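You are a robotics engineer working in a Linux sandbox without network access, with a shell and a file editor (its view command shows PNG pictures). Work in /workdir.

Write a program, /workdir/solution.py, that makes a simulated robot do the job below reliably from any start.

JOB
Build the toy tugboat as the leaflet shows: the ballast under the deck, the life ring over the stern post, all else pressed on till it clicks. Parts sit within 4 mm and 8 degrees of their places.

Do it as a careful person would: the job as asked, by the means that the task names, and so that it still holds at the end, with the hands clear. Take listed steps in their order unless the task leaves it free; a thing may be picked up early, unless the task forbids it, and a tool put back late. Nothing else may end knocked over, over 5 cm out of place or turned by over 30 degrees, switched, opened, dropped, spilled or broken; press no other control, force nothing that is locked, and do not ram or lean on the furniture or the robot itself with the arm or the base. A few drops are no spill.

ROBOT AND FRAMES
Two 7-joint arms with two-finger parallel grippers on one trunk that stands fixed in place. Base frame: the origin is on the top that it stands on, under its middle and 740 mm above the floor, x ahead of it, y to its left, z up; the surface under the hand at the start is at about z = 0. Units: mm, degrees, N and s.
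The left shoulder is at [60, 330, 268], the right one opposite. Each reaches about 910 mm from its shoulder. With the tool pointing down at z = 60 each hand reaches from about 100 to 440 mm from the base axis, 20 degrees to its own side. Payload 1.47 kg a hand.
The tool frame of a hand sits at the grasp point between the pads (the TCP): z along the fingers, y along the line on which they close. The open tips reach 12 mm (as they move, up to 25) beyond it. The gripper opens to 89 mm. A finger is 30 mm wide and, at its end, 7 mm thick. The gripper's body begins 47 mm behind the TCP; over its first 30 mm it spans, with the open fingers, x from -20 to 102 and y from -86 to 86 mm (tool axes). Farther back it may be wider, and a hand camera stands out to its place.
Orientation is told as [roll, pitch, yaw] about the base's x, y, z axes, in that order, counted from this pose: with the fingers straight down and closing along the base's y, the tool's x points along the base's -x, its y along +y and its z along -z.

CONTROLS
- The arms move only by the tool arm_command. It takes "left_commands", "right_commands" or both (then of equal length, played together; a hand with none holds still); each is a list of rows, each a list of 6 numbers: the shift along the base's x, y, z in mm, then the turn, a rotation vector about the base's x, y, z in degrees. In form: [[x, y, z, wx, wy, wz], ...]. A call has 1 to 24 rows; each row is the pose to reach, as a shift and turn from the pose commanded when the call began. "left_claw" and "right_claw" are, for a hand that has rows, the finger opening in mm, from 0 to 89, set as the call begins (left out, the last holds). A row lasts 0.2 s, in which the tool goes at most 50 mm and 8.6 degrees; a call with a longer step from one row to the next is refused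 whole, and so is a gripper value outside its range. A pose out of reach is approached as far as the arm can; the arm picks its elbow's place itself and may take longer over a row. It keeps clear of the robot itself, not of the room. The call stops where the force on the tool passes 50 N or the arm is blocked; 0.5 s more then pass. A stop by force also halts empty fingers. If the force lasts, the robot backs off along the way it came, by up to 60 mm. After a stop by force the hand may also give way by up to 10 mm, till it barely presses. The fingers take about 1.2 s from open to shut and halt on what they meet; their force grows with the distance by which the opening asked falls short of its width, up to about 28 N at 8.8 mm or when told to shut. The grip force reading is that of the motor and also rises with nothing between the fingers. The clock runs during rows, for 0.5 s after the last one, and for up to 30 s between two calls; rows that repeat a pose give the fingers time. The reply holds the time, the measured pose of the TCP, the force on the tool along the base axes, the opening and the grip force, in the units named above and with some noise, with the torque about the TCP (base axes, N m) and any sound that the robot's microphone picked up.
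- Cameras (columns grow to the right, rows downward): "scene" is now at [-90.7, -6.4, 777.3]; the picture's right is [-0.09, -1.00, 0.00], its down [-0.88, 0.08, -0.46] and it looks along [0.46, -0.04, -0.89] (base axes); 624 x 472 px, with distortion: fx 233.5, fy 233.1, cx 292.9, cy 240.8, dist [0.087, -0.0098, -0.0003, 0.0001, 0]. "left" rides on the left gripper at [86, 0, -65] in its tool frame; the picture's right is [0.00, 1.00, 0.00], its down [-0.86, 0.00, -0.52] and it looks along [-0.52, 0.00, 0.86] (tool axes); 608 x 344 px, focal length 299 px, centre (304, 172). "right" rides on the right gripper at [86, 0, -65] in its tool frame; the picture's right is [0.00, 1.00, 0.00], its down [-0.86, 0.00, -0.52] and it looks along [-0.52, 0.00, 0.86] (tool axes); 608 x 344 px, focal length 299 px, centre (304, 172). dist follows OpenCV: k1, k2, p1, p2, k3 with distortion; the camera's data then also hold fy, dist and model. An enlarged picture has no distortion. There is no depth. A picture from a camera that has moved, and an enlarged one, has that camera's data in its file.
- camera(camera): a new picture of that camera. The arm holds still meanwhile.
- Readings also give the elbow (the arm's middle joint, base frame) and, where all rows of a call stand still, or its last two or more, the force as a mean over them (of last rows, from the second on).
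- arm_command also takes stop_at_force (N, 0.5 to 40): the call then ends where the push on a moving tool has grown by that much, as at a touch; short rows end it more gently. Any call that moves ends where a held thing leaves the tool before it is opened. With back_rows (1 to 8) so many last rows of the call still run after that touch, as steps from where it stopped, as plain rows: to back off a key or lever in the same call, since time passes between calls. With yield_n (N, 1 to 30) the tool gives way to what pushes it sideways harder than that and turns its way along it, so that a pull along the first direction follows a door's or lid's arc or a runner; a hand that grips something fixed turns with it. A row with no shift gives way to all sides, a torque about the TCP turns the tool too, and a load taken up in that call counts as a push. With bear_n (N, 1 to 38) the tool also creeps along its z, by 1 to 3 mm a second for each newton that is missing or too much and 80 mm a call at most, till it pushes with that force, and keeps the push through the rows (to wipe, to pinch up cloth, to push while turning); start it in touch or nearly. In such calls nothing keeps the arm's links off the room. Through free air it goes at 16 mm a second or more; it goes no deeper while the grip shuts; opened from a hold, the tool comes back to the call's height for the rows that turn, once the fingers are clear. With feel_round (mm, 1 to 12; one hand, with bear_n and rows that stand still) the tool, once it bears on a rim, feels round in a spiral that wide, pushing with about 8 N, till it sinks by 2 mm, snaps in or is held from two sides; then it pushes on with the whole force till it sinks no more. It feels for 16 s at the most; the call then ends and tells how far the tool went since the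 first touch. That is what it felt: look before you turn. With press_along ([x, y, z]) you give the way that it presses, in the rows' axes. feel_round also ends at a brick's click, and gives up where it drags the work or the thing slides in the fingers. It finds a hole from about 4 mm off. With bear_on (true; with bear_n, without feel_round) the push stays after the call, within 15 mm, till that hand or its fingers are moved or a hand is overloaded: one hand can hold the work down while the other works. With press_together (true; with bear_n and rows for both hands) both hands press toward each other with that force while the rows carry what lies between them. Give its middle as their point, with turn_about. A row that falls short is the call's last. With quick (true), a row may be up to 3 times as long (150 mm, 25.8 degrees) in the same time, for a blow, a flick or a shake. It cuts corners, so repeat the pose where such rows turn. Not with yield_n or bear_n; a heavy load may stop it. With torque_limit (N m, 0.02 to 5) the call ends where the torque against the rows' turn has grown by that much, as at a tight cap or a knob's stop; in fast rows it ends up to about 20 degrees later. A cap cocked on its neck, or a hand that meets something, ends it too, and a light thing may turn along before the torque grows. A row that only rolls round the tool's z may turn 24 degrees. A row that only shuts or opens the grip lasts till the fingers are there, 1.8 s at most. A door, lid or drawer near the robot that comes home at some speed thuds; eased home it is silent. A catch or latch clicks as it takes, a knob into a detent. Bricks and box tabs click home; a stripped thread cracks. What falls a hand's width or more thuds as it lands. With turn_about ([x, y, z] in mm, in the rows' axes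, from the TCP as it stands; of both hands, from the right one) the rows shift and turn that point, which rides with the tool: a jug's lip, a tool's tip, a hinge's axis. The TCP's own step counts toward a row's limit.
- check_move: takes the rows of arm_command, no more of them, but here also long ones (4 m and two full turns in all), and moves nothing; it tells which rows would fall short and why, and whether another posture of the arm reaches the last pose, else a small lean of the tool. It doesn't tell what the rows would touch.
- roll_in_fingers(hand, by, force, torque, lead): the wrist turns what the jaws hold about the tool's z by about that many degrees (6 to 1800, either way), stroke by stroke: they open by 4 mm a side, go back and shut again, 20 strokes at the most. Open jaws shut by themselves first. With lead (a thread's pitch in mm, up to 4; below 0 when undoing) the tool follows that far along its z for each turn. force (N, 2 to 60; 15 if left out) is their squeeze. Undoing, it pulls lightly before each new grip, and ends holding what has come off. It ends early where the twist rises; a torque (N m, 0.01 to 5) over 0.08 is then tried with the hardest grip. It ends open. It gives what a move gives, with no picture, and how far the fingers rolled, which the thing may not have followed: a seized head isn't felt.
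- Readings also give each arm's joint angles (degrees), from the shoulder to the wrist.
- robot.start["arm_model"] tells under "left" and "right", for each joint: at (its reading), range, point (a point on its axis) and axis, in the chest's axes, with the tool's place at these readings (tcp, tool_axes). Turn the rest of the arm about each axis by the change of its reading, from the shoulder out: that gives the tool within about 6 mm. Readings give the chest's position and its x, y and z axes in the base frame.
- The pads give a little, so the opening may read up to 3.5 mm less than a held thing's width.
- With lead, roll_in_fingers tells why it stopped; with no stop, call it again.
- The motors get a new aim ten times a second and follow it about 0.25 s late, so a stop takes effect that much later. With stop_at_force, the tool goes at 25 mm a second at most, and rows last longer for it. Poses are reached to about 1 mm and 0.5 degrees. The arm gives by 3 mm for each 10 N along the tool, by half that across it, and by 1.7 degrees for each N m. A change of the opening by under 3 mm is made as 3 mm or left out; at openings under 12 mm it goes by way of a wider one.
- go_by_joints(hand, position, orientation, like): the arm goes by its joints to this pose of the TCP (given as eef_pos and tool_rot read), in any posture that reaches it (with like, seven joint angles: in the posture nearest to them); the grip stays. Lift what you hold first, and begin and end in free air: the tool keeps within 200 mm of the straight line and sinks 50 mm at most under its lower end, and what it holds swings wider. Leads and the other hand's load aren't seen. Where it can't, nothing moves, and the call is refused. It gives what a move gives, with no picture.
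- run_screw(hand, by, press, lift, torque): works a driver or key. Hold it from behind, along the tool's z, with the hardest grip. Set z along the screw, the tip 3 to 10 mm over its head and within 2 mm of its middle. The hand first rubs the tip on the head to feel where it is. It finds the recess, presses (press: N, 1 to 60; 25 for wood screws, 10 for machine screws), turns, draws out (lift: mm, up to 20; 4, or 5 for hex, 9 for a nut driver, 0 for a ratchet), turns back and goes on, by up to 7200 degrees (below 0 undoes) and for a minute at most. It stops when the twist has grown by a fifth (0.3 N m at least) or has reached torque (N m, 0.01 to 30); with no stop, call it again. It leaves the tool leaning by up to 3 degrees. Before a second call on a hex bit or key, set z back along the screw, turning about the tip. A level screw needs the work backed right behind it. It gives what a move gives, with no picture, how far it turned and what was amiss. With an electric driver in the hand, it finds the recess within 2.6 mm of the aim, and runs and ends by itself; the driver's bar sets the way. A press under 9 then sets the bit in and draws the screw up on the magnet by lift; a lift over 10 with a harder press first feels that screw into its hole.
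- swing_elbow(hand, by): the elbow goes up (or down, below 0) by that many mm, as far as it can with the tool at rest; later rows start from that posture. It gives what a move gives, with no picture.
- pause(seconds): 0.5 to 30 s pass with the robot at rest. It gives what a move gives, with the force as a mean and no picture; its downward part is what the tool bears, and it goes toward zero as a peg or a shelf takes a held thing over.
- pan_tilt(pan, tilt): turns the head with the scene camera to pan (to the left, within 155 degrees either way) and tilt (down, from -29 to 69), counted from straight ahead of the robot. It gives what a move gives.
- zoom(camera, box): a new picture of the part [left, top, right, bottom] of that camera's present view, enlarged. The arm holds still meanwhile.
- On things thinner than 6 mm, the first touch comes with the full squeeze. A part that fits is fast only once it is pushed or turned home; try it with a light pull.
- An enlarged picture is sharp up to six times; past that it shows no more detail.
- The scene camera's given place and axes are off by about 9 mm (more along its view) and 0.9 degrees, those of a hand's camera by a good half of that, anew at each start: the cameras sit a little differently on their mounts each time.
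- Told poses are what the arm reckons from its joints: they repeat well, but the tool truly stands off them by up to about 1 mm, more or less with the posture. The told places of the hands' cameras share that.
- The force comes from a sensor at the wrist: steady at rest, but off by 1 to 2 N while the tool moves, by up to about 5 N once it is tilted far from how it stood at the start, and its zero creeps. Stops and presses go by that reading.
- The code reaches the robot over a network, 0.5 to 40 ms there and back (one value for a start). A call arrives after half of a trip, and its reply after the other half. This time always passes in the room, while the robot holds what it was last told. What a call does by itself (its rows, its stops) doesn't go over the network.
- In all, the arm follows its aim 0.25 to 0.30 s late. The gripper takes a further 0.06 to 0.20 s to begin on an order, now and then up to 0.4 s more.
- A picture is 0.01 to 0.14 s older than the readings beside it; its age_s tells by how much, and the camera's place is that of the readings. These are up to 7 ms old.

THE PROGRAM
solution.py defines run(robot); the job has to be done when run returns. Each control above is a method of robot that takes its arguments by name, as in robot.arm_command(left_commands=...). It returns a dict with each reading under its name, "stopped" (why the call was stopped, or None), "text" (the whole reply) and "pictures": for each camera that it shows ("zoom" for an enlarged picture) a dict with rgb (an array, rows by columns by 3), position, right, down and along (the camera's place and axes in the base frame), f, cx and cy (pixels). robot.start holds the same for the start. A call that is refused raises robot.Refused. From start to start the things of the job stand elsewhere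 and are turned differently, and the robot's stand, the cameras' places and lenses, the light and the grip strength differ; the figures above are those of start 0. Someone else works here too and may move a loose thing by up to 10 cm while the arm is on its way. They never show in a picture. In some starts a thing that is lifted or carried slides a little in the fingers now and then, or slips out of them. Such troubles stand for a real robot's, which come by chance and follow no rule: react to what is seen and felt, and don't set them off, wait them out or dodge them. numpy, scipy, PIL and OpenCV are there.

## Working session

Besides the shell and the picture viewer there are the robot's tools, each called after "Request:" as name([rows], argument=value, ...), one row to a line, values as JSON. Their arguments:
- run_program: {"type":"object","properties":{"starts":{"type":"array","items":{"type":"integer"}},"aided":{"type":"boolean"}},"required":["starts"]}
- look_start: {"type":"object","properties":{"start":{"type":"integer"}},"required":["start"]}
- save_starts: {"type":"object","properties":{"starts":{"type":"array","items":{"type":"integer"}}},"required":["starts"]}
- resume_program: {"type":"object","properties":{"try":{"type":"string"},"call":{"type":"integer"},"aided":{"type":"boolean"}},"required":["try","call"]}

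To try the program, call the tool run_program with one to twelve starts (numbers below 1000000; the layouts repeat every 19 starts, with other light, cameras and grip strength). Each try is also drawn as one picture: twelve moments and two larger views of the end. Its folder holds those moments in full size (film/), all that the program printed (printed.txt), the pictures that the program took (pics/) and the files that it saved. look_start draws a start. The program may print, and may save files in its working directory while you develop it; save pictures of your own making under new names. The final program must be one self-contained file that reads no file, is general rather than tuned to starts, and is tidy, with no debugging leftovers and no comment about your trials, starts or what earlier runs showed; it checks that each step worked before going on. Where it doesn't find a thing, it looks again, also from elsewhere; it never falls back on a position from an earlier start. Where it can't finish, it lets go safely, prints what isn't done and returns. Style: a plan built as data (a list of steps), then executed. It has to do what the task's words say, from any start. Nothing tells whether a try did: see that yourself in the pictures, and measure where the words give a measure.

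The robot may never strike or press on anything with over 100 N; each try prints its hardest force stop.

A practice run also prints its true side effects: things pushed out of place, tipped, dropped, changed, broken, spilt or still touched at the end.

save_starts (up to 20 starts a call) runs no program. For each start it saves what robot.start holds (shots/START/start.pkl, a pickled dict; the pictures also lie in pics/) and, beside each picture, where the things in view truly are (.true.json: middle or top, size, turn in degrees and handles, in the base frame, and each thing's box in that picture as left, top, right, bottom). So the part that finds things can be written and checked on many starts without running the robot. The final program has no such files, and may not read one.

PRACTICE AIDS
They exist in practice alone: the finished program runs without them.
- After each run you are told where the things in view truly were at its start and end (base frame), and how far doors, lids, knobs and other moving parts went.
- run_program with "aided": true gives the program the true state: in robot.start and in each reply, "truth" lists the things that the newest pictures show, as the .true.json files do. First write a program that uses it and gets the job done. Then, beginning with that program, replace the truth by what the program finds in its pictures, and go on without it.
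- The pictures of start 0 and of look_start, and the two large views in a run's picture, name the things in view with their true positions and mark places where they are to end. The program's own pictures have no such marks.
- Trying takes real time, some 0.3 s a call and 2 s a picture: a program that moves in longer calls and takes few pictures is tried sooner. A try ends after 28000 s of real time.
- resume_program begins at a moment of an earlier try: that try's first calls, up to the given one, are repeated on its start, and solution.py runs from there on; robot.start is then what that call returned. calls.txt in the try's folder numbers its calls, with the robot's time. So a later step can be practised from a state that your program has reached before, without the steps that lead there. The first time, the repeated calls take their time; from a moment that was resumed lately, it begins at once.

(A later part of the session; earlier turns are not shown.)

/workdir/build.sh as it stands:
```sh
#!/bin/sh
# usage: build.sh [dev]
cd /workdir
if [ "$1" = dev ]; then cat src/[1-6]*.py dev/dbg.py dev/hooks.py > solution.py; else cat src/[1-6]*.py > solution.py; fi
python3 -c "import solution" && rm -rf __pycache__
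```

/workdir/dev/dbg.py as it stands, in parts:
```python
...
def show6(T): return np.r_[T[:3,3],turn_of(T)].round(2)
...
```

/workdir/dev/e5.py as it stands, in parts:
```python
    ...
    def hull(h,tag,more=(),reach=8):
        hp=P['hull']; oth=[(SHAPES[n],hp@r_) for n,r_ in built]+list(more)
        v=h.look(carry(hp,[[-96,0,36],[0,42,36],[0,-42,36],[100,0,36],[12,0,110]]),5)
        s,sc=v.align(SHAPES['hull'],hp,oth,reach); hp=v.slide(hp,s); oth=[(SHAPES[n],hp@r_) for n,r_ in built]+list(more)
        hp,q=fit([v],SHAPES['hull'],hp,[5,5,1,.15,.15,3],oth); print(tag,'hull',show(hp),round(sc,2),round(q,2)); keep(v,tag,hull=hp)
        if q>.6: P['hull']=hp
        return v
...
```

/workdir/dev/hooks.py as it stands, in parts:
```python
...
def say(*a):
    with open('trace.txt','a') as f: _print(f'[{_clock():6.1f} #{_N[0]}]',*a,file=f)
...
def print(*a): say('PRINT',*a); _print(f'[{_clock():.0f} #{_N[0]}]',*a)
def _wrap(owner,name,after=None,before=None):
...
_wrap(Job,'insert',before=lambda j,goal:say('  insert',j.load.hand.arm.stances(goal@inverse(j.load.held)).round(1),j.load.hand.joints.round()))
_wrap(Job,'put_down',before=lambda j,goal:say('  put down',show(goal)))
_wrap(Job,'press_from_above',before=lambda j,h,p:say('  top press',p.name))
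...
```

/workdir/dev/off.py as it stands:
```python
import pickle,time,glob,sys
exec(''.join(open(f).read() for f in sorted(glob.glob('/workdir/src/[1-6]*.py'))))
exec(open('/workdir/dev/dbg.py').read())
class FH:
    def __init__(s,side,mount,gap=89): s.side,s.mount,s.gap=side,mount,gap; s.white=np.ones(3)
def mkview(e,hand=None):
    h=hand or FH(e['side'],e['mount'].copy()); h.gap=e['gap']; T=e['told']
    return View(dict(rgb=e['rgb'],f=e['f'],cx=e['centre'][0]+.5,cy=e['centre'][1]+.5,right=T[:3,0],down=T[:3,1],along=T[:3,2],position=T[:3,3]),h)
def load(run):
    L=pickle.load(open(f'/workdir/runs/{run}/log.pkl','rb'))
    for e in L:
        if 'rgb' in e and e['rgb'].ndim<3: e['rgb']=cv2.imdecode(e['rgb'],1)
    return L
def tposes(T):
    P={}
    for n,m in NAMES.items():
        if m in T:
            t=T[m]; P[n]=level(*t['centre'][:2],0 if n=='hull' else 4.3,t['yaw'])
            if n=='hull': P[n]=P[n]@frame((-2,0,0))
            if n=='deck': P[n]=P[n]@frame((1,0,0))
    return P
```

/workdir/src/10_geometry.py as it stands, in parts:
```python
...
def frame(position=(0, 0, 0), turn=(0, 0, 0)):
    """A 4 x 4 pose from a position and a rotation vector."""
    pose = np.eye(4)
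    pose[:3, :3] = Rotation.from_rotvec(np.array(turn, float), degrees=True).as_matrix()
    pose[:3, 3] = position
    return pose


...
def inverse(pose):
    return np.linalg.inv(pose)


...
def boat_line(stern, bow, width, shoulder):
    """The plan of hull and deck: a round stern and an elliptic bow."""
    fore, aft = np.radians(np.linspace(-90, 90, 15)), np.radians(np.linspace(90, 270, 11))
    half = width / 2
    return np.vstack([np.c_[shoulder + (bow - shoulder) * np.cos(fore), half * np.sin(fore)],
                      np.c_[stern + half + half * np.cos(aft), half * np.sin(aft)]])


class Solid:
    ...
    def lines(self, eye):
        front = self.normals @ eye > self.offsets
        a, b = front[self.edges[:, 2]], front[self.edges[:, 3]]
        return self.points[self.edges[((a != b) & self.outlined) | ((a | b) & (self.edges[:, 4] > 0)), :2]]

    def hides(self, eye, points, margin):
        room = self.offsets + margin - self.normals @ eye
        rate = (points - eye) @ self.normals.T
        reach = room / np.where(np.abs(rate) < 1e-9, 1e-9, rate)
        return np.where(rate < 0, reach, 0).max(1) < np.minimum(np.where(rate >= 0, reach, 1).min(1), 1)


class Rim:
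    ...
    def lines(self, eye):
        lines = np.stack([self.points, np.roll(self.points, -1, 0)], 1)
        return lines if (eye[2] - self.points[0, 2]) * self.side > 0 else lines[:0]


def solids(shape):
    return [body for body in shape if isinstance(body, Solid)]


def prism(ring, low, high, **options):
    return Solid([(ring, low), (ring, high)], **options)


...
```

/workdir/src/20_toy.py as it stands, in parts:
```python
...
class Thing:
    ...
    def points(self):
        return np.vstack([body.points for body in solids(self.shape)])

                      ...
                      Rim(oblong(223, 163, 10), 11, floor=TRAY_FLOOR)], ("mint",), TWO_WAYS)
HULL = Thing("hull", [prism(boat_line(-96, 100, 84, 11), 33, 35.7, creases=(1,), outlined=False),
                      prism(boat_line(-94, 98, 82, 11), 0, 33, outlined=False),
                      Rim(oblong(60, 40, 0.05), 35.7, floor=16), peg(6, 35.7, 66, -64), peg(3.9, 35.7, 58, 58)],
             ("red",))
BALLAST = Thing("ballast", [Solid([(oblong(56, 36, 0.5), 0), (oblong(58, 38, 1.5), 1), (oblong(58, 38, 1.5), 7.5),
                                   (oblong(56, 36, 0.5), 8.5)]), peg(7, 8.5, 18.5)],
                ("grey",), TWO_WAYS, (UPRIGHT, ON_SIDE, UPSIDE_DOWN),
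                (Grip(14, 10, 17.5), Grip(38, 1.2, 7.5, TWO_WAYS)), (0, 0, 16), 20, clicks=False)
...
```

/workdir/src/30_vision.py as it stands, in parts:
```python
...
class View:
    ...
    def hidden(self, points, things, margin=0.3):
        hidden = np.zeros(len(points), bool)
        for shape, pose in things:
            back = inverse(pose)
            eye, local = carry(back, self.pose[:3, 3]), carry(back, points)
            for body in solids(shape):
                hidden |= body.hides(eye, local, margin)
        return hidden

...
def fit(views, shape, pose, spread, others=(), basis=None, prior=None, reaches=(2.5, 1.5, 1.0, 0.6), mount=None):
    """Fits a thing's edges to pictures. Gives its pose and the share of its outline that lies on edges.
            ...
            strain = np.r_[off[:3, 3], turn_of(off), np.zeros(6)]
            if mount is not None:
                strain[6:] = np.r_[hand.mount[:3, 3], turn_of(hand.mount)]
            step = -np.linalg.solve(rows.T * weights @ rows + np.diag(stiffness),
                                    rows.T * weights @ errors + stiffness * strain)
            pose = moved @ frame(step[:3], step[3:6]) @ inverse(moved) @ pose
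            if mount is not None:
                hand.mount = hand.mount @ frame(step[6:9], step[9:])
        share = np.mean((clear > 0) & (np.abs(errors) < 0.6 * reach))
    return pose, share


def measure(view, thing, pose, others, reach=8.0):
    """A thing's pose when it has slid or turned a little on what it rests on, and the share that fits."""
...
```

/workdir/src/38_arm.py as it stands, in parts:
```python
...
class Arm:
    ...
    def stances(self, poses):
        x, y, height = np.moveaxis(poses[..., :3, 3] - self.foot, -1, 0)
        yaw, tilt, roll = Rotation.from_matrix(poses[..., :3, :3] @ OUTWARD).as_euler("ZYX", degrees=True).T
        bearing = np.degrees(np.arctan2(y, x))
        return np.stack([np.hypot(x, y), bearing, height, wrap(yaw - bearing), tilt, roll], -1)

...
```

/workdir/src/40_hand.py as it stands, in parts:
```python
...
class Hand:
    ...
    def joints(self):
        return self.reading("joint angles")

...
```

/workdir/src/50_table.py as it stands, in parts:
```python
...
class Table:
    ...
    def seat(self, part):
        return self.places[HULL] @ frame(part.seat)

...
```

View /tmp/m.png

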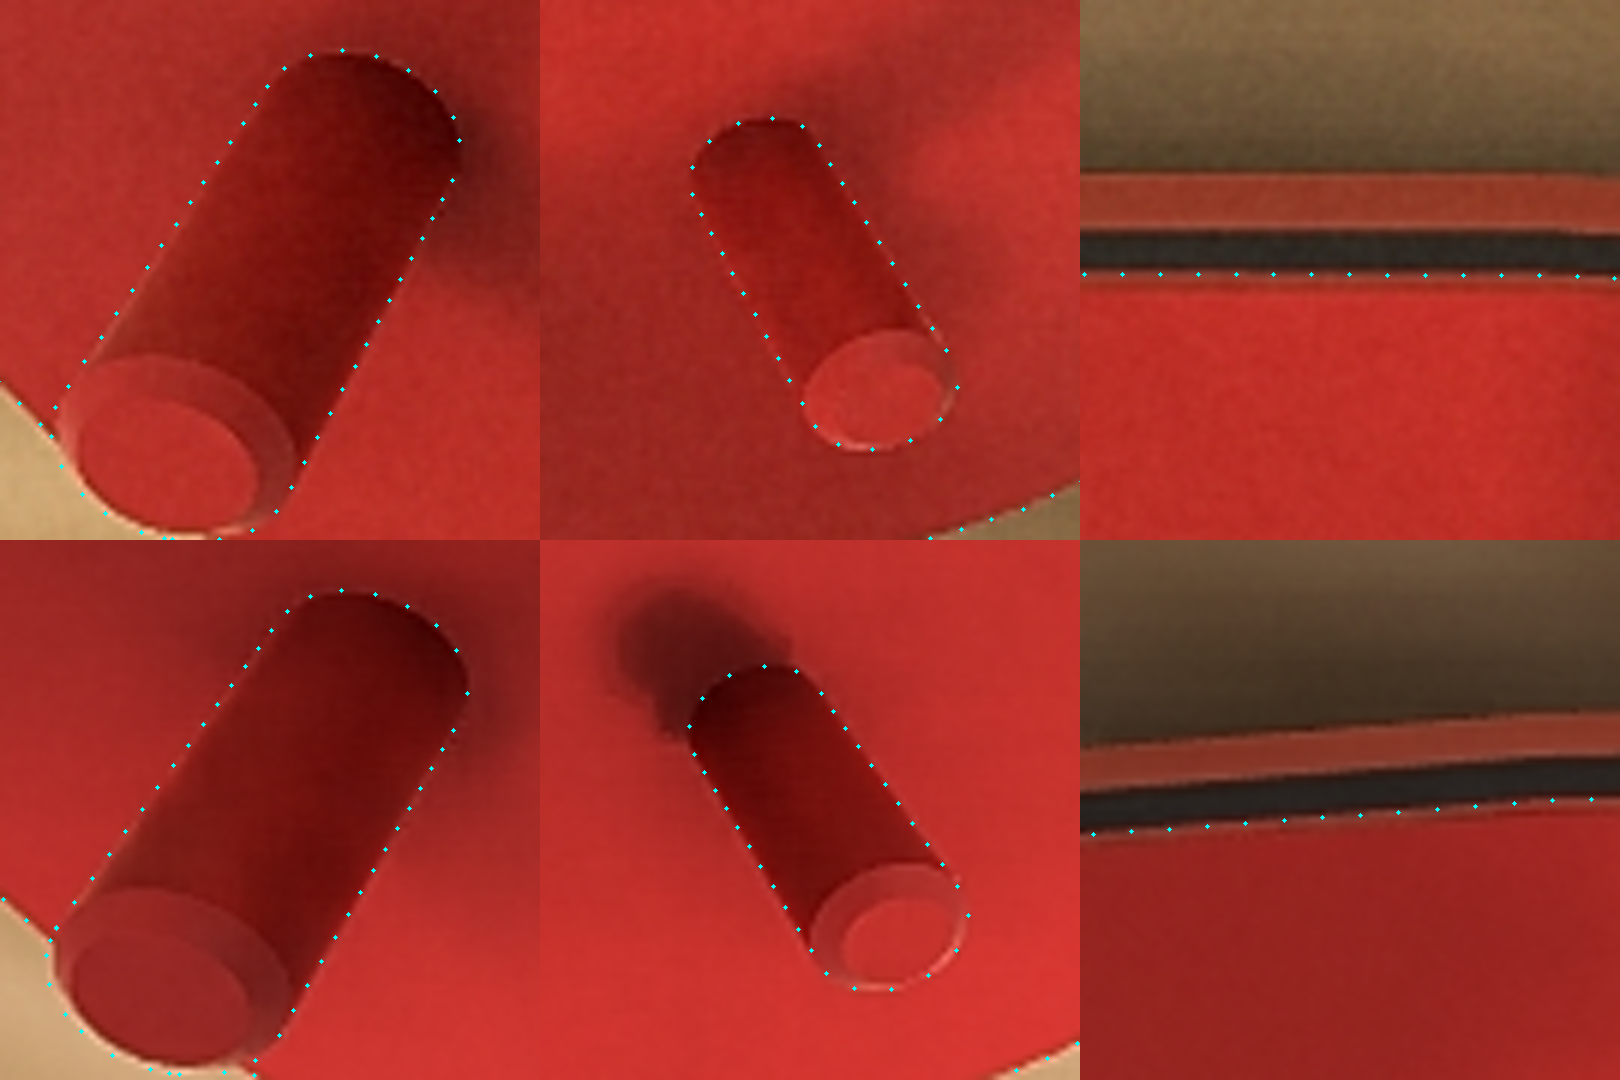

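```bash
cd /workdir && python3 - <<'E'
import re
def sub(f,a,b,n=1):
    s=open(f).read(); assert s.count(a)>=1,(f,a); open(f,'w').write(s.replace(a,b) if n==0 else s.replace(a,b,n))
sub('src/20_toy.py','''prism(boat_line(-96, 100, 84, 11), 33, 35.7, creases=(1,), outlined=False),''','''prism(boat_line(-96, 100, 84, 11), 33.2, 35.7),''')
sub('src/10_geometry.py','''        return lines if (eye[2] - self.points[0, 2]) * self.side > 0 else lines[:0]
''','''        return lines if (eye[2] - self.points[0, 2]) * self.side > 0 else lines[:0]

    def shows(self, eye, points):
        """Which points lie in an oblong hollow and are seen through its mouth."""
        low, high = self.points.min(0), self.points.max(0)
        mouth = points + (eye - points) * ((low[2] - points[:, 2:]) / np.maximum(eye[2] - points[:, 2:], 1))
        return (points[:, 2] < low[2]) & np.all([(p[:, :2] > low[:2]) & (p[:, :2] < high[:2])
                                                 for p in (points, mouth)], (0, 2))
''')
sub('src/30_vision.py','''            for body in solids(shape):
                hidden |= body.hides(eye, local, margin)
''','''            covered = np.any([body.hides(eye, local, margin) for body in solids(shape)], 0)
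            for body in shape:
                if isinstance(body, Rim) and body.floor is not None:
                    covered &= ~body.shows(eye, local)
            hidden |= covered
''')
sub('src/30_vision.py','np.abs(errors) < 0.6 * reach','np.abs(errors) < 0.8 * reach')
sub('dev/hooks.py',"_wrap(Job,'put_down'","_wrap(Job,'go',lambda r,j,h,*a,**k:say('      at',h.side,h.arm.stances(h.pose).round(),h.joints.round()))\n_wrap(Job,'put_down'")
E
cat > dev/sub.py <<'E'
def sub(f,a,b,n=1):
    f=f if '/' in f else [g for g in __import__('glob').glob('/workdir/src/'+f+'*')][0]
    s=open(f).read(); assert s.count(a)>=1,(f,a); assert n==0 or s.count(a)==1,('many',f,a); open(f,'w').write(s.replace(a,b))
E
cat > /tmp/t.py <<'E'
exec(open('/workdir/dev/off.py').read())
for run in ('013_start0','013_start1'):
  for e in load(run):
    if e['tag']=='seat ballast':
        v=mkview(e); seat=e['things'][0][1]; hull=seat@inverse(frame(BALLAST.seat)); hull,q=measure(v,HULL,hull,()); seat=hull@frame(BALLAST.seat)
        p,s=fit([v],BALLAST.shape,seat,[.5,.5,3,.5,.5,1],[(HULL.shape,hull)]); print(q,show6(inverse(seat)@p),s)
E
python3 /tmp/t.py; python3 -c "
import pickle;s=pickle.load(open('/workdir/shots/0/start.pkl','rb'));print(s['arm_model']['left']['range'])"; ./build.sh dev
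```

```text
0.9958932238193019 [ 0.16  0.12 -1.09  0.11  0.08 -0.14] 0.9508196721311475
0.9853556485355649 [-0.23  0.18 -0.07  0.14 -0.21  0.21] 0.9186991869918699
[[-175.0, 175.0], [-116.0, 118.0], [-175.0, 175.0], [-3.0, 181.0], [-175.0, 175.0], [-95.0, 178.0], [-175.0, 175.0]]
```

Request:
run_program(starts=[0,1,16,12], aided=true)

```text
start 0: the program ran to its end; ended at 142 s after 329 calls; force stops 0; side effects: tug ballast is still touched; picture: runs/014_start0/film.png
truly, at the start (base frame, mm): tugboat hull middle [209.0, -58.0, 33.0], turned -85.0 degrees; ballast block middle [194.0, 264.0, 13.0], turned -83.0 degrees; life ring middle [203.0, 188.0, 9.0], turned -83.0 degrees; tugboat deck middle [281.0, 210.0, 15.0], turned -83.0 degrees; tugboat cabin middle [281.0, -298.0, 20.0], turned -92.0 degrees; wheelhouse middle [278.0, -372.0, 19.0], turned -92.0 degrees; wheelhouse roof middle [275.0, -444.0, 13.0], turned -92.0 degrees; roof lamp middle [194.0, -439.0, 15.0], turned -92.0 degrees; tugboat funnel middle [199.0, -295.0, 29.0], turned -92.0 degrees; funnel top middle [196.0, -367.0, 11.0], turned -92.0 degrees; toy sailor middle [211.0, 128.0, 22.0], turned -83.0 degrees; tugboat leaflet middle [482.0, -40.0, 133.0], turned -98.0 degrees; deck tray middle [244.0, 205.0, 6.0], turned -83.0 degrees
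truly, at the end (base frame, mm): tugboat hull middle [209.0, -58.0, 33.0], turned -85.0 degrees; ballast block middle [220.0, 249.0, 13.0], turned -81.0 degrees; life ring middle [203.0, 188.0, 9.0], turned -83.0 degrees; tugboat deck middle [281.0, 210.0, 15.0], turned -83.0 degrees; tugboat cabin middle [281.0, -298.0, 20.0], turned -92.0 degrees; wheelhouse middle [278.0, -372.0, 19.0], turned -92.0 degrees; tugboat funnel middle [199.0, -295.0, 29.0], turned -92.0 degrees; toy sailor middle [211.0, 128.0, 22.0], turned -83.0 degrees; deck tray middle [244.0, 205.0, 6.0], turned -83.0 degrees; yellow t-shirt middle [309.0, 449.0, 42.0], its own corners (two of the hem, then the upper outer ends) [[309.0, 523.0, 5.0], [323.0, 450.0, 5.0], [216.0, 396.0, 5.0], [394.0, 499.0, 5.0]], the middle of its top edge [300.0, 370.0, 11.0], 19% lying open; small washing basket middle [310.0, 450.0, 43.0], turned 180.0 degrees; tugboat leaflet middle [482.0, -40.0, 133.0], turned -98.0 degrees
[101 #68] Setback: the fingers didn't close on the ballast as they should.
[104 #75] Setback: the ballast needs another grasp.
[128 #119] Setback: there is no way on with the ballast.
[128 #149] Setback: there is no way on with the ballast.
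[128 #179] Setback: there is no way on with the ballast.
[128 #209] Setback: there is no way on with the ballast.
[128 #239] Setback: there is no way on with the ballast.
[128 #269] Setback: there is no way on with the ballast.
[128 #299] Setback: there is no way on with the ballast.
[128 #329] Setback: there is no way on with the ballast.
[128 #329] Not done: ballast, deck, funnel, cabin, sailor, life ring, funnel top, wheelhouse, roof, lamp

start 1: the program ran to its end; ended at 380 s after 327 calls; force stops 0; side effects: none; picture: runs/014_start1/film.png
truly, at the start (base frame, mm): tugboat hull middle [384.0, 196.0, 33.0], turned -94.0 degrees; ballast block middle [626.0, 474.0, 13.0], turned -135.0 degrees; life ring middle [572.0, 420.0, 9.0], turned -135.0 degrees; tugboat deck middle [637.0, 372.0, 15.0], turned -135.0 degrees; tugboat cabin middle [283.0, 4.0, 20.0], turned -137.0 degrees; wheelhouse middle [229.0, -46.0, 19.0], turned -137.0 degrees; wheelhouse roof middle [176.0, -95.0, 13.0], turned -137.0 degrees; roof lamp middle [121.0, -34.0, 15.0], turned -137.0 degrees; tugboat funnel middle [227.0, 64.0, 29.0], turned -137.0 degrees; funnel top middle [174.0, 15.0, 11.0], turned -137.0 degrees; toy sailor middle [529.0, 377.0, 22.0], turned -135.0 degrees; tugboat leaflet middle [593.0, 62.0, 133.0], turned -134.0 degrees; deck tray middle [610.0, 398.0, 6.0], turned -135.0 degrees; cabin tray middle [203.0, -16.0, 6.0], turned -137.0 degrees
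truly, at the end (base frame, mm): tugboat hull middle [387.0, 194.0, 33.0], turned -96.0 degrees; life ring middle [394.0, 259.0, 50.0], turned 139.0 degrees; tugboat deck middle [388.0, 197.0, 47.0], turned -96.0 degrees; tugboat cabin middle [386.0, 185.0, 61.0], turned -96.0 degrees; wheelhouse middle [386.0, 185.0, 86.0], turned -96.0 degrees; wheelhouse roof middle [386.0, 185.0, 104.0], turned -96.0 degrees; roof lamp middle [386.0, 185.0, 117.0], turned -128.0 degrees; tugboat funnel middle [391.0, 228.0, 70.0], turned -98.0 degrees; funnel top middle [391.0, 228.0, 94.0], turned -86.0 degrees; toy sailor middle [382.0, 139.0, 63.0], turned 129.0 degrees
[112 #77] Setback: the ballast isn't on its seat.
[117 #85] Setback: the ballast needs another grasp.
[137 #105] Setback: no hand can take the deck where it lies.
[290 #243] Setback: the funnel top didn't go onto its seat.
[380 #327] The tugboat is built.

start 16: the program ran to its end; ended at 494 s after 447 calls; force stops 0; side effects: none; picture: runs/014_start16/film.png
truly, at the start (base frame, mm): tugboat hull middle [192.0, 73.0, 33.0], turned -108.0 degrees; ballast block middle [214.0, 417.0, 13.0], turned -100.0 degrees; life ring middle [200.0, 342.0, 9.0], turned -100.0 degrees; tugboat deck middle [281.0, 340.0, 15.0], turned -100.0 degrees; tugboat cabin middle [293.0, -109.0, 20.0], turned -93.0 degrees; wheelhouse middle [289.0, -183.0, 19.0], turned -93.0 degrees; wheelhouse roof middle [286.0, -255.0, 13.0], turned -93.0 degrees; roof lamp middle [204.0, -249.0, 15.0], turned -93.0 degrees; tugboat funnel middle [211.0, -105.0, 29.0], turned -93.0 degrees; funnel top middle [207.0, -177.0, 11.0], turned -93.0 degrees; toy sailor middle [190.0, 283.0, 22.0], turned -100.0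 degrees; tugboat leaflet middle [505.0, 90.0, 133.0], turned -90.0 degrees; deck tray middle [244.0, 346.0, 6.0], turned -100.0 degrees; cabin tray middle [249.0, -179.0, 6.0], turned -93.0 degrees
truly, at the end (base frame, mm): tugboat hull middle [183.0, 74.0, 33.0], turned -101.0 degrees; life ring middle [200.0, 342.0, 9.0], turned -100.0 degrees; tugboat deck middle [184.0, 77.0, 47.0], turned -101.0 degrees; tugboat cabin middle [181.0, 65.0, 61.0], turned -101.0 degrees; wheelhouse middle [289.0, -183.0, 19.0], turned -93.0 degrees; wheelhouse roof middle [286.0, -255.0, 13.0], turned -93.0 degrees; roof lamp middle [204.0, -249.0, 15.0], turned -93.0 degrees; tugboat funnel middle [190.0, 108.0, 70.0], turned -74.0 degrees; funnel top middle [207.0, -177.0, 11.0], turned -93.0 degrees; toy sailor middle [172.0, 19.0, 63.0], turned -37.0 degrees; yellow t-shirt middle [309.0, 650.0, 42.0], its own corners (two of the hem, then the upper outer ends) [[308.0, 723.0, 5.0], [323.0, 650.0, 5.0], [215.0, 596.0, 5.0], [394.0, 699.0, 5.0]], the middle of its top edge [300.0, 570.0, 11.0], 19% lying open; small washing basket middle [310.0, 650.0, 43.0], turned -180.0 degrees; cabin tray middle [249.0, -179.0, 6.0], turned -93.0 degrees
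[139 #99] Setback: the deck didn't go onto its seat.
[171 #131] Setback: the funnel didn't go onto its seat.
[239 #222] Setback: the sailor didn't go onto its seat.
[268 #236] Setback: the hull isn't where it was.
[297 #265] Setback: the hull is nowhere to be seen.
[326 #291] Setback: the hull is nowhere to be seen.
[354 #317] Setback: the hull is nowhere to be seen.
[383 #343] Setback: the hull is nowhere to be seen.
[410 #369] Setback: the hull is nowhere to be seen.
[439 #395] Setback: the hull is nowhere to be seen.
[466 #421] Setback: the hull is nowhere to be seen.
[494 #447] Setback: the hull is nowhere to be seen.
[494 #447] Not done: sailor, life ring, funnel top, wheelhouse, roof, lamp

start 12: the program ran to its end; ended at 493 s after 408 calls; force stops 0; side effects: none; picture: runs/014_start12/film.png
truly, at the start (base frame, mm): tugboat hull middle [363.0, 228.0, 33.0], turned 63.0 degrees; ballast block middle [621.0, 477.0, 13.0], turned -134.0 degrees; life ring middle [567.0, 421.0, 9.0], turned -134.0 degrees; tugboat deck middle [633.0, 375.0, 15.0], turned -134.0 degrees; tugboat cabin middle [266.0, -4.0, 20.0], turned -133.0 degrees; wheelhouse middle [215.0, -58.0, 19.0], turned -133.0 degrees; wheelhouse roof middle [166.0, -110.0, 13.0], turned -133.0 degrees; roof lamp middle [108.0, -53.0, 15.0], turned -133.0 degrees; tugboat funnel middle [206.0, 52.0, 29.0], turned -133.0 degrees; funnel top middle [157.0, 0.0, 11.0], turned -133.0 degrees; toy sailor middle [525.0, 378.0, 22.0], turned -134.0 degrees; tugboat leaflet middle [590.0, 42.0, 133.0], turned -133.0 degrees; deck tray middle [605.0, 401.0, 6.0], turned -134.0 degrees; cabin tray middle [188.0, -29.0, 6.0], turned -133.0 degrees
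truly, at the end (base frame, mm): tugboat hull middle [362.0, 233.0, 33.0], turned 59.0 degrees; life ring middle [567.0, 421.0, 9.0], turned -134.0 degrees; tugboat deck middle [360.0, 230.0, 47.0], turned 59.0 degrees; tugboat cabin middle [367.0, 242.0, 61.0], turned 59.0 degrees; wheelhouse middle [215.0, -58.0, 19.0], turned -133.0 degrees; wheelhouse roof middle [166.0, -110.0, 13.0], turned -133.0 degrees; roof lamp middle [108.0, -53.0, 15.0], turned -133.0 degrees; tugboat funnel middle [344.0, 204.0, 70.0], turned -105.0 degrees; funnel top middle [157.0, 0.0, 11.0], turned -133.0 degrees; toy sailor middle [391.0, 281.0, 63.0], turned -78.0 degrees
[160 #119] Setback: the funnel didn't go onto its seat.
[206 #159] Setback: no hand can take the sailor where it lies.
[267 #211] Setback: the sailor didn't go onto its seat.
[288 #223] Setback: the hull isn't where it was.
[319 #252] Setback: the hull is nowhere to be seen.
[347 #278] Setback: the hull is nowhere to be seen.
[378 #304] Setback: the hull is nowhere to be seen.
[406 #330] Setback: the hull is nowhere to be seen.
[435 #356] Setback: the hull is nowhere to be seen.
[464 #382] Setback: the hull is nowhere to be seen.
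[493 #408] Setback: the hull is nowhere to be seen.
[493 #408] Not done: sailor, life ring, funnel top, wheelhouse, roof, lamp
```

```bash
cd /workdir && cat > dev/tr.sh <<'E'
#!/bin/sh
# tr.sh run from to : compact trace
awk -v a=${2:-0} -v b=${3:-9999} '{s=$0; sub(/^[^#]*#/,"",s); n=s+0; if(n>=a&&n<=b) print}' /workdir/runs/$1/trace.txt | sed -e "s/{'stop_at_force': \([0-9]*\)}/saf\1/; s/{'bear_n': \([0-9]*\.[0-9]\)[0-9]*/bear \1/; s/ \[\]$//; s/  */ /g; s/\[ /[/g; s/\.0\([],]\)/\1/g; s/\. / /g; s/ \]/]/g; s/ hand would fall short//" | cut -c1-${W:-210}
E
chmod +x dev/tr.sh; dev/tr.sh 014_start1 56 | grep -v " at "
```

```text
[84.5 #57] == ballast left [581 14 39 -59 0 0.] w 14 top 178.0
[93.4 #61] locate ballast [625.56 474.28 3.53 45.88 0] [1, 1, 0.33, 0.31, 0.38, 0.24] ([626, 474, 13], -135, 0)
[98.5 #63] left saf5 [625.9 474 38.4] F [0 0.2 0.2] gap 23.7
[99.6 #65] held ballast 0.94 gap 14.1
[104.5 #69] insert [350.4 -22.2 51.3 18.3 0.1 -0] [-10 -15 32 150 12 44 10.]
[104.5 #70] hull [383.94 197.99 -0.19 -92.9 0] 0.99 ([384, 196, 33], -94, 0)
[104.5 #71] slip ballast [0.05 0.25 -0.11 -0.28 -0 -4.17] 0.92
[109.5 #74] left saf8 stop [385.3 198.3 50.2] F [0.5 0.2 1.1] gap 14.1
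[111.8 #77] hull [385.1 197.86 0.03 -93.18 0] 0.98 ([385, 196, 33], -94, 0)
[111.8 #77] seat ballast [-0.18 -1.71 -3.17 0.33 0.03 -0.1] 0.89 ([385, 198, 25], -94, 0)
[111.8 #77] PRINT Setback: the ballast isn't on its seat.
[113.9 #82] == ballast left [349 -22 51 22 0 0.] w 14 top 292.0
[117.2 #85] locate ballast [380.66 198.33 16.55 83.96 0] [0.68, 0.7, 0.41, 0.47, 0.36, 0.49] ([385, 198, 25], -94, 0)
[117.2 #85] PRINT Setback: the ballast needs another grasp.
[117.2 #87] == ballast left [348 -22 56 16 28 -0.] w 14 top 116.0
[121.2 #90] locate ballast [387.25 198.27 17.11 87.08 0] [0.98, 0.98, 0.69, 0.7, 0.45, 0.63] ([385, 198, 25], -94, 0)
[126.1 #92] left saf5 [388.2 198 56.9] F [-0.1 0.1 0.2] gap 23.7
[127.5 #94] held ballast 0.78 gap 14.1
[129.8 #97] insert [353.1 -22 56.9 18.1 28 -0.5] [-12 9 30 124 3 75 14.]
[129.8 #98] hull [385.14 198.35 -0.14 -93.28 0] 0.98 ([385, 196, 33], -94, 0)
[129.8 #99] slip ballast [0.08 1.41 -0.69 -0.24 0.01 -0.59] 0.98
[134.8 #102] left saf8 stop [388.3 197.3 56.7] F [-0.4 -0.1 1] gap 14.1
[136.9 #105] hull [385.22 198.18 -0.36 -93.5 0] 1.0 ([385, 196, 33], -94, 0)
[136.9 #105] seat ballast [0.13 -1.47 -1.42 -0.11 0.29 -0.82] 0.94 ([385, 197, 25], -95, 0)
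[136.9 #105] PRINT Setback: no hand can take the deck where it lies.
[140.2 #110] == deck left [586 5 27 -139 0 0.] w 54 top 291.0
[148.5 #114] locate deck [635.98 371.28 4.24 -134.24 0] [0.99, 0.98, 0.32] ([637, 372, 15], -135, 0)
[153.2 #116] left saf5 [643.8 379.6 26] F [0.1 0.4 0.2] gap 64.4
[155.2 #118] held deck 0.98 gap 54.0
[159.1 #121] insert [347.4 -20.2 58.1 -73.6 -0 0] [-22 -16 44 151 16 43 -86.]
[160.1 #123] hull [385.33 198.63 0.24 -93.48 0] 0.99 ([385, 196, 33], -94, 0)
[160.1 #124] slip deck [-0.04 0.06 -0.02 0.09 0.45 0.04] 0.96
[165.6 #127] left saf8 stop [386.4 209.9 59.7] F [0.2 0 0.9] gap 54.0
[167.0 #128] left bear 19.6} [387.5 209.4 59.4] F [-5 2 19.4] gap 54.0
[168.3 #129] left bear 27.6} [388.2 209.3 58.2] F [-8.7 1.6 28.3] gap 54.0 ['heard: snap']
[169.7 #130] left bear 1.6} [385.5 210.1 58.4] F [-1.5 0.2 2.7] gap 54.0
[172.1 #133] hull [385.15 198.08 0.41 -93.54 0] 0.86 ([385, 196, 33], -94, 0)
[172.1 #133] seat deck [-0.04 -0.02 -0.04 0.13 0.22 0.03] 0.98 ([386, 199, 47], -94, 0)
[172.1 #135] == funnel left [315 -58 55 -2 0 0.] w 24 top 115.0
[175.3 #138] locate funnel [226.48 63.84 4.17 0 0] [0.99, 0.99, 0.72, 0.35, 0.42] ([227, 64, 29], -137, 0)
[179.9 #140] left saf5 [225.8 63.6 55] F [0.1 0.3 0.1] gap 34.0
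[181.3 #142] held funnel 0.96 gap 23.7
[184.9 #145] insert [342.4 -17 96.9 -1.4 0.3 0.4] [-34 -25 51 149 25 50 -21.]
[184.9 #146] hull [385.55 198.56 -0.09 -93.55 0] 0.99 ([385, 196, 33], -94, 0)
[184.9 #147] slip funnel [-0.03 0.17 -0.05 0.25 0.01 0] 0.97
[189.3 #150] left saf8 stop [387.5 230.3 97.7] F [0.1 0.2 1] gap 23.7
[190.7 #151] left bear 20.0} [389.3 229.9 97] F [-5.4 2.3 20.1] gap 23.7
[192.0 #152] left bear 28.0} [391.2 229 95.6] F [-6 1.1 26.2] gap 23.7 ['heard: snap']
[193.4 #153] left bear 2.0} [387.7 230.4 95.7] F [0 0.7 3] gap 23.7
[195.8 #156] hull [385.91 198.92 -0.11 -94.38 0] 0.95 ([385, 197, 33], -95, 0)
[195.8 #156] seat funnel [0.1 0.12 0.53 -0.36 0.19 0.01] 0.98 ([388, 231, 70], -97, 0)
[195.8 #158] == cabin left [394 -56 38 -79 0 0.] w 42 top 145.0
[201.2 #162] locate cabin [282.22 4.22 3.41 43.81 0] [1, 0.46, 1, 0.41, 0.21, 0.36] ([283, 4, 20], -137, 0)
[206.2 #164] left saf5 [282.6 4.3 37] F [-0.3 0.2 0.1] gap 51.4
[208.1 #166] held cabin 1.0 gap 42.2
[211.9 #169] insert [355 -23.7 78.7 -71.6 -0.1 -0] [-21 -20 44 146 18 51 -86.]
[211.9 #170] hull [384.81 199.1 0.75 -94.38 0] 0.99 ([385, 197, 33], -95, 0)
[211.9 #171] slip cabin [0.51 0.04 -3.08 0.03 -0.82 -0.03] 0.99
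[216.6 #174] left saf8 stop [384.8 187.3 82.6] F [0.2 0.5 0.5] gap 42.2
[217.9 #175] left bear 19.6} [387 186.6 81.9] F [-4 0 17.6] gap 42.2
[219.3 #176] left bear 27.6} [387.6 186.7 80.9] F [-3.6 3.5 24.1] gap 42.2 ['heard: snap']
[220.7 #177] left bear 1.6} [384.4 187.8 81] F [-0.8 0.3 2.8] gap 42.2
[223.4 #180] hull [385.4 199.05 0.5 -94.64 0] 1.0 ([386, 197, 33], -95, 0)
[223.4 #180] seat cabin [-0.01 -0.02 -1.03 0.14 0.05 0.08] 0.98 ([385, 187, 61], -95, 0)
[223.4 #182] == sailor left [465 6 33 -6 0 0.] w 18 top 135.0
[229.2 #187] locate sailor [528.48 377.65 3.32 0 0] [0.99, 0.99, 0.41, 0.6] ([529, 377, 22], -135, 0)
[233.5 #189] left saf5 [528.5 377.3 32.8] F [0.2 0.4 -0.2] gap 28.1
[234.9 #191] held sailor 0.99 gap 17.8
[239.8 #194] insert [372.5 -30.6 75.2 -64.1 -0.1 0.1] [-18 -16 47 144 16 49 -77.]
[239.8 #195] hull [384.75 199.11 0.21 -94.53 0] 0.96 ([386, 197, 33], -95, 0)
[239.8 #196] slip sailor [-0.25 -0.01 -0.33 0.02 -0.13 -0] 0.98
[244.6 #199] left saf8 stop [380.5 140.1 73.5] F [-0.3 -0.1 0.2] gap 17.8 ['heard: snap']
[247.0 #202] hull [384.94 197.93 0.23 -94.57 0] 0.87 ([386, 196, 33], -95, 0)
[247.0 #202] seat sailor [-0.67 -0.08 -1.74 0.07 -0.19 0.01] 0.9 ([381, 140, 63], 130, 0)
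[247.0 #204] == life ring left [516 10 30 -10 0 0.] w 31 top 134.0
[251.9 #208] locate life ring [571.05 420 4.19 -0 0] [1, 1] ([571, 420, 9], -135, 0)
[256.2 #210] left saf5 [570.7 420.5 30.9] F [-0.3 0.6 0.1] gap 40.7
[257.6 #212] held life ring 0.92 gap 31.4
[262.9 #216] insert [336.9 -11.6 71.5 -67.9 0.4 -0.3] [-26 -22 38 150 18 49 -82.]
[262.9 #217] hull [386.55 197.95 0.13 -94.49 0] 1.0 ([386, 196, 33], -95, 0)
[262.9 #218] slip life ring [-0.07 -0.02 -0.01 0 0.37 -0] 0.91
[267.8 #221] left saf8 stop [392.1 263 71.7] F [-0.3 0.6 1.1] gap 30.7
[269.9 #224] hull [387.54 198.07 0.13 -94.93 0] 0.97 ([386, 196, 33], -96, 0)
[269.9 #224] seat life ring [-0.37 -0.5 0.98 0.08 0 0.01] 0.98 ([393, 263, 50], 138, 0)
[269.9 #226] == funnel top left [336 -70 31 -5 0 0.] w 25.4 top 134.0
[274.4 #230] locate funnel top [173.8 14.75 4.11 0 0] [1] ([174, 15, 11], -137, 0)
[278.8 #232] left saf5 [174.4 15.2 30.5] F [-0.4 0.7 0] gap 34.8
[280.1 #234] held funnel top 0.93 gap 25.5
[284.9 #237] insert [344.9 -16.8 113.6 -3.5 -0 -0.3] [-37 -27 53 148 28 53 -25.]
[284.9 #238] hull [386.97 198.4 -0.25 -95.04 0] 1.0 ([386, 196, 33], -96, 0)
[284.9 #239] slip funnel top [-0.02 0.08 -0.08 0.11 0.01 -0] 0.92
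[289.4 #242] left saf8 stop [390.4 230.4 118] F [-0.2 0.5 -0.2] gap 25.5
[290.3 #243] PRINT Setback: the funnel top didn't go onto its seat.
[292.2 #246] insert [344.3 -16.8 113.2 -3.7 -0.1 -0.4] [-36 -27 52 148 27 52 -25.]
[292.2 #247] hull [386.99 198.81 -0.22 -94.7 0] 0.99 ([387, 197, 33], -95, 0)
[292.2 #248] slip funnel top [-0.02 -0.06 0.58 0.49 0.11 -0] 0.7
[296.0 #251] left saf8 stop [389.5 231.1 114.8] F [-0.2 0.5 0.9] gap 25.5
[297.4 #252] left bear 19.7} [391.8 230.8 112.7] F [-5.2 3.8 18.9] gap 25.5 ['heard: snap']
[298.8 #253] left bear 1.7} [389.9 231.1 112.8] F [1.7 0.2 2.3] gap 25.5
[300.9 #256] hull [386.68 199.3 -0.22 -94.95 0] 0.96 ([386, 197, 33], -96, 0)
[300.9 #256] seat funnel top [0.14 0.04 0.22 -0.05 0.06 -0.09] 0.99 ([390, 231, 94], -85, 0)
[300.9 #258] == wheelhouse left [417 -66 37 -69 0 0.] w 34 top 162.0
[306.5 #262] locate wheelhouse [228.2 -46.22 3.09 43.93 0] [1, 1, 0.39, 0.55, 0.77, 0.54] ([229, -46, 19], -137, 0)
[311.0 #264] left saf5 [229.3 -46.2 35.6] F [-0.3 0.5 -0.1] gap 43.3
[312.4 #266] held wheelhouse 0.97 gap 34.0
[316.5 #269] insert [355.5 -23.7 104 -72 -0 0.2] [-19 -21 42 146 18 51 -86.]
[316.5 #270] hull [386.26 199.47 1.06 -94.93 0] 1.0 ([386, 197, 33], -96, 0)
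[316.5 #271] slip wheelhouse [0.24 0.07 -0.05 0.02 -0.76 -0] 0.96
[321.0 #274] left saf8 stop [386.4 188 107.3] F [-0.2 0.2 0.6] gap 34.0
[322.4 #275] left bear 19.5} [387.5 187.2 106.8] F [-5 2.7 18.7] gap 34.0
[323.8 #276] left bear 27.5} [389.2 186.6 105.6] F [-7.1 1.6 27.7] gap 34.0 ['heard: snap']
[325.1 #277] left bear 1.5} [385.5 187.7 105.7] F [-0.5 0.7 2.8] gap 34.0
[327.3 #280] hull [386.56 198.5 0.97 -95.46 0] 0.92 ([387, 197, 33], -96, 0)
[327.3 #280] seat wheelhouse [-0.56 0.11 -1.4 0.15 0.27 0.12] 0.92 ([386, 187, 86], -96, 0)
[327.3 #282] == roof left [447 -75 30 -60 0 0.] w 40 top 155.0
[331.6 #286] locate roof [175.4 -95.37 3.47 43.84 0] [0.99, 0.99, 0.49, 0.18, 0.19, 0.3] ([176, -95, 13], -137, 0)
[335.8 #288] left saf5 [175.6 -95.3 29.5] F [-0.1 0.7 -0.6] gap 50.0
[337.2 #290] held roof 0.99 gap 40.0
[342.4 #293] insert [355.5 -23.8 122 -72.5 0.2 0.2] [-18 -21 41 146 18 50 -86.]
[342.4 #294] hull [386.59 198.26 1.11 -95.61 0] 1.0 ([387, 197, 33], -96, 0)
[342.4 #295] slip roof [0.11 0.02 -0.08 -0.03 -0.51 0] 1.0
[346.6 #298] left saf8 stop [385.4 186.3 122.2] F [-0.6 0.5 1] gap 40.0
[347.9 #299] left bear 20.0} [387.6 185.3 121.7] F [-4.5 2.5 19.1] gap 40.0
[349.3 #300] left bear 28.0} [389.1 185 120.8] F [-4.7 3.2 27.1] gap 40.0 ['heard: snap']
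[350.7 #301] left bear 2.0} [385.5 185.9 121.3] F [0.8 1.6 2.5] gap 40.0
[353.7 #304] hull [386.93 197.11 1.17 -96.27 0] 0.92 ([387, 196, 33], -97, 0)
[353.7 #304] seat roof [-0.62 0.04 -0.87 0.1 -0 0.34] 0.97 ([386, 186, 104], -97, 0)
[353.7 #306] == lamp left [372 -80 32 50 0 0.] w 16 top 171.0
[358.4 #310] locate lamp [121.21 -34.2 3.91 0 0] [0.97, 0.97, 0.93, 0.6, 0.41, 0.34] ([121, -34, 15], -137, 0)
[362.6 #312] left saf5 [121.8 -34.5 32] F [-0.2 0.6 -0.3] gap 25.5
[364.0 #314] held lamp 0.97 gap 15.5
[368.5 #317] insert [357.4 -24 134.8 2.7 0.2 0.3] [-33 -28 54 144 27 57 -19.]
[368.5 #318] hull [387 197.75 -0.13 -96.08 0] 0.99 ([387, 196, 33], -97, 0)
[368.5 #319] slip lamp [-0.21 0.1 -0.21 0.03 0.03 0] 0.93
[372.3 #322] left saf8 stop [386.5 184.7 136.8] F [0 0.7 -3.5] gap 15.5 ['heard: snap']
[375.0 #325] hull [387.08 196.69 -0.34 -95.28 0] 1.0 ([387, 194, 33], -96, 0)
[375.0 #325] seat lamp [0.1 -0.13 0.22 -0.16 0.15 -0.02] 0.96 ([386, 185, 117], -128, 0)
[380.0 #327] PRINT The tugboat is built.
[380.0 #327] end, real 1110
```

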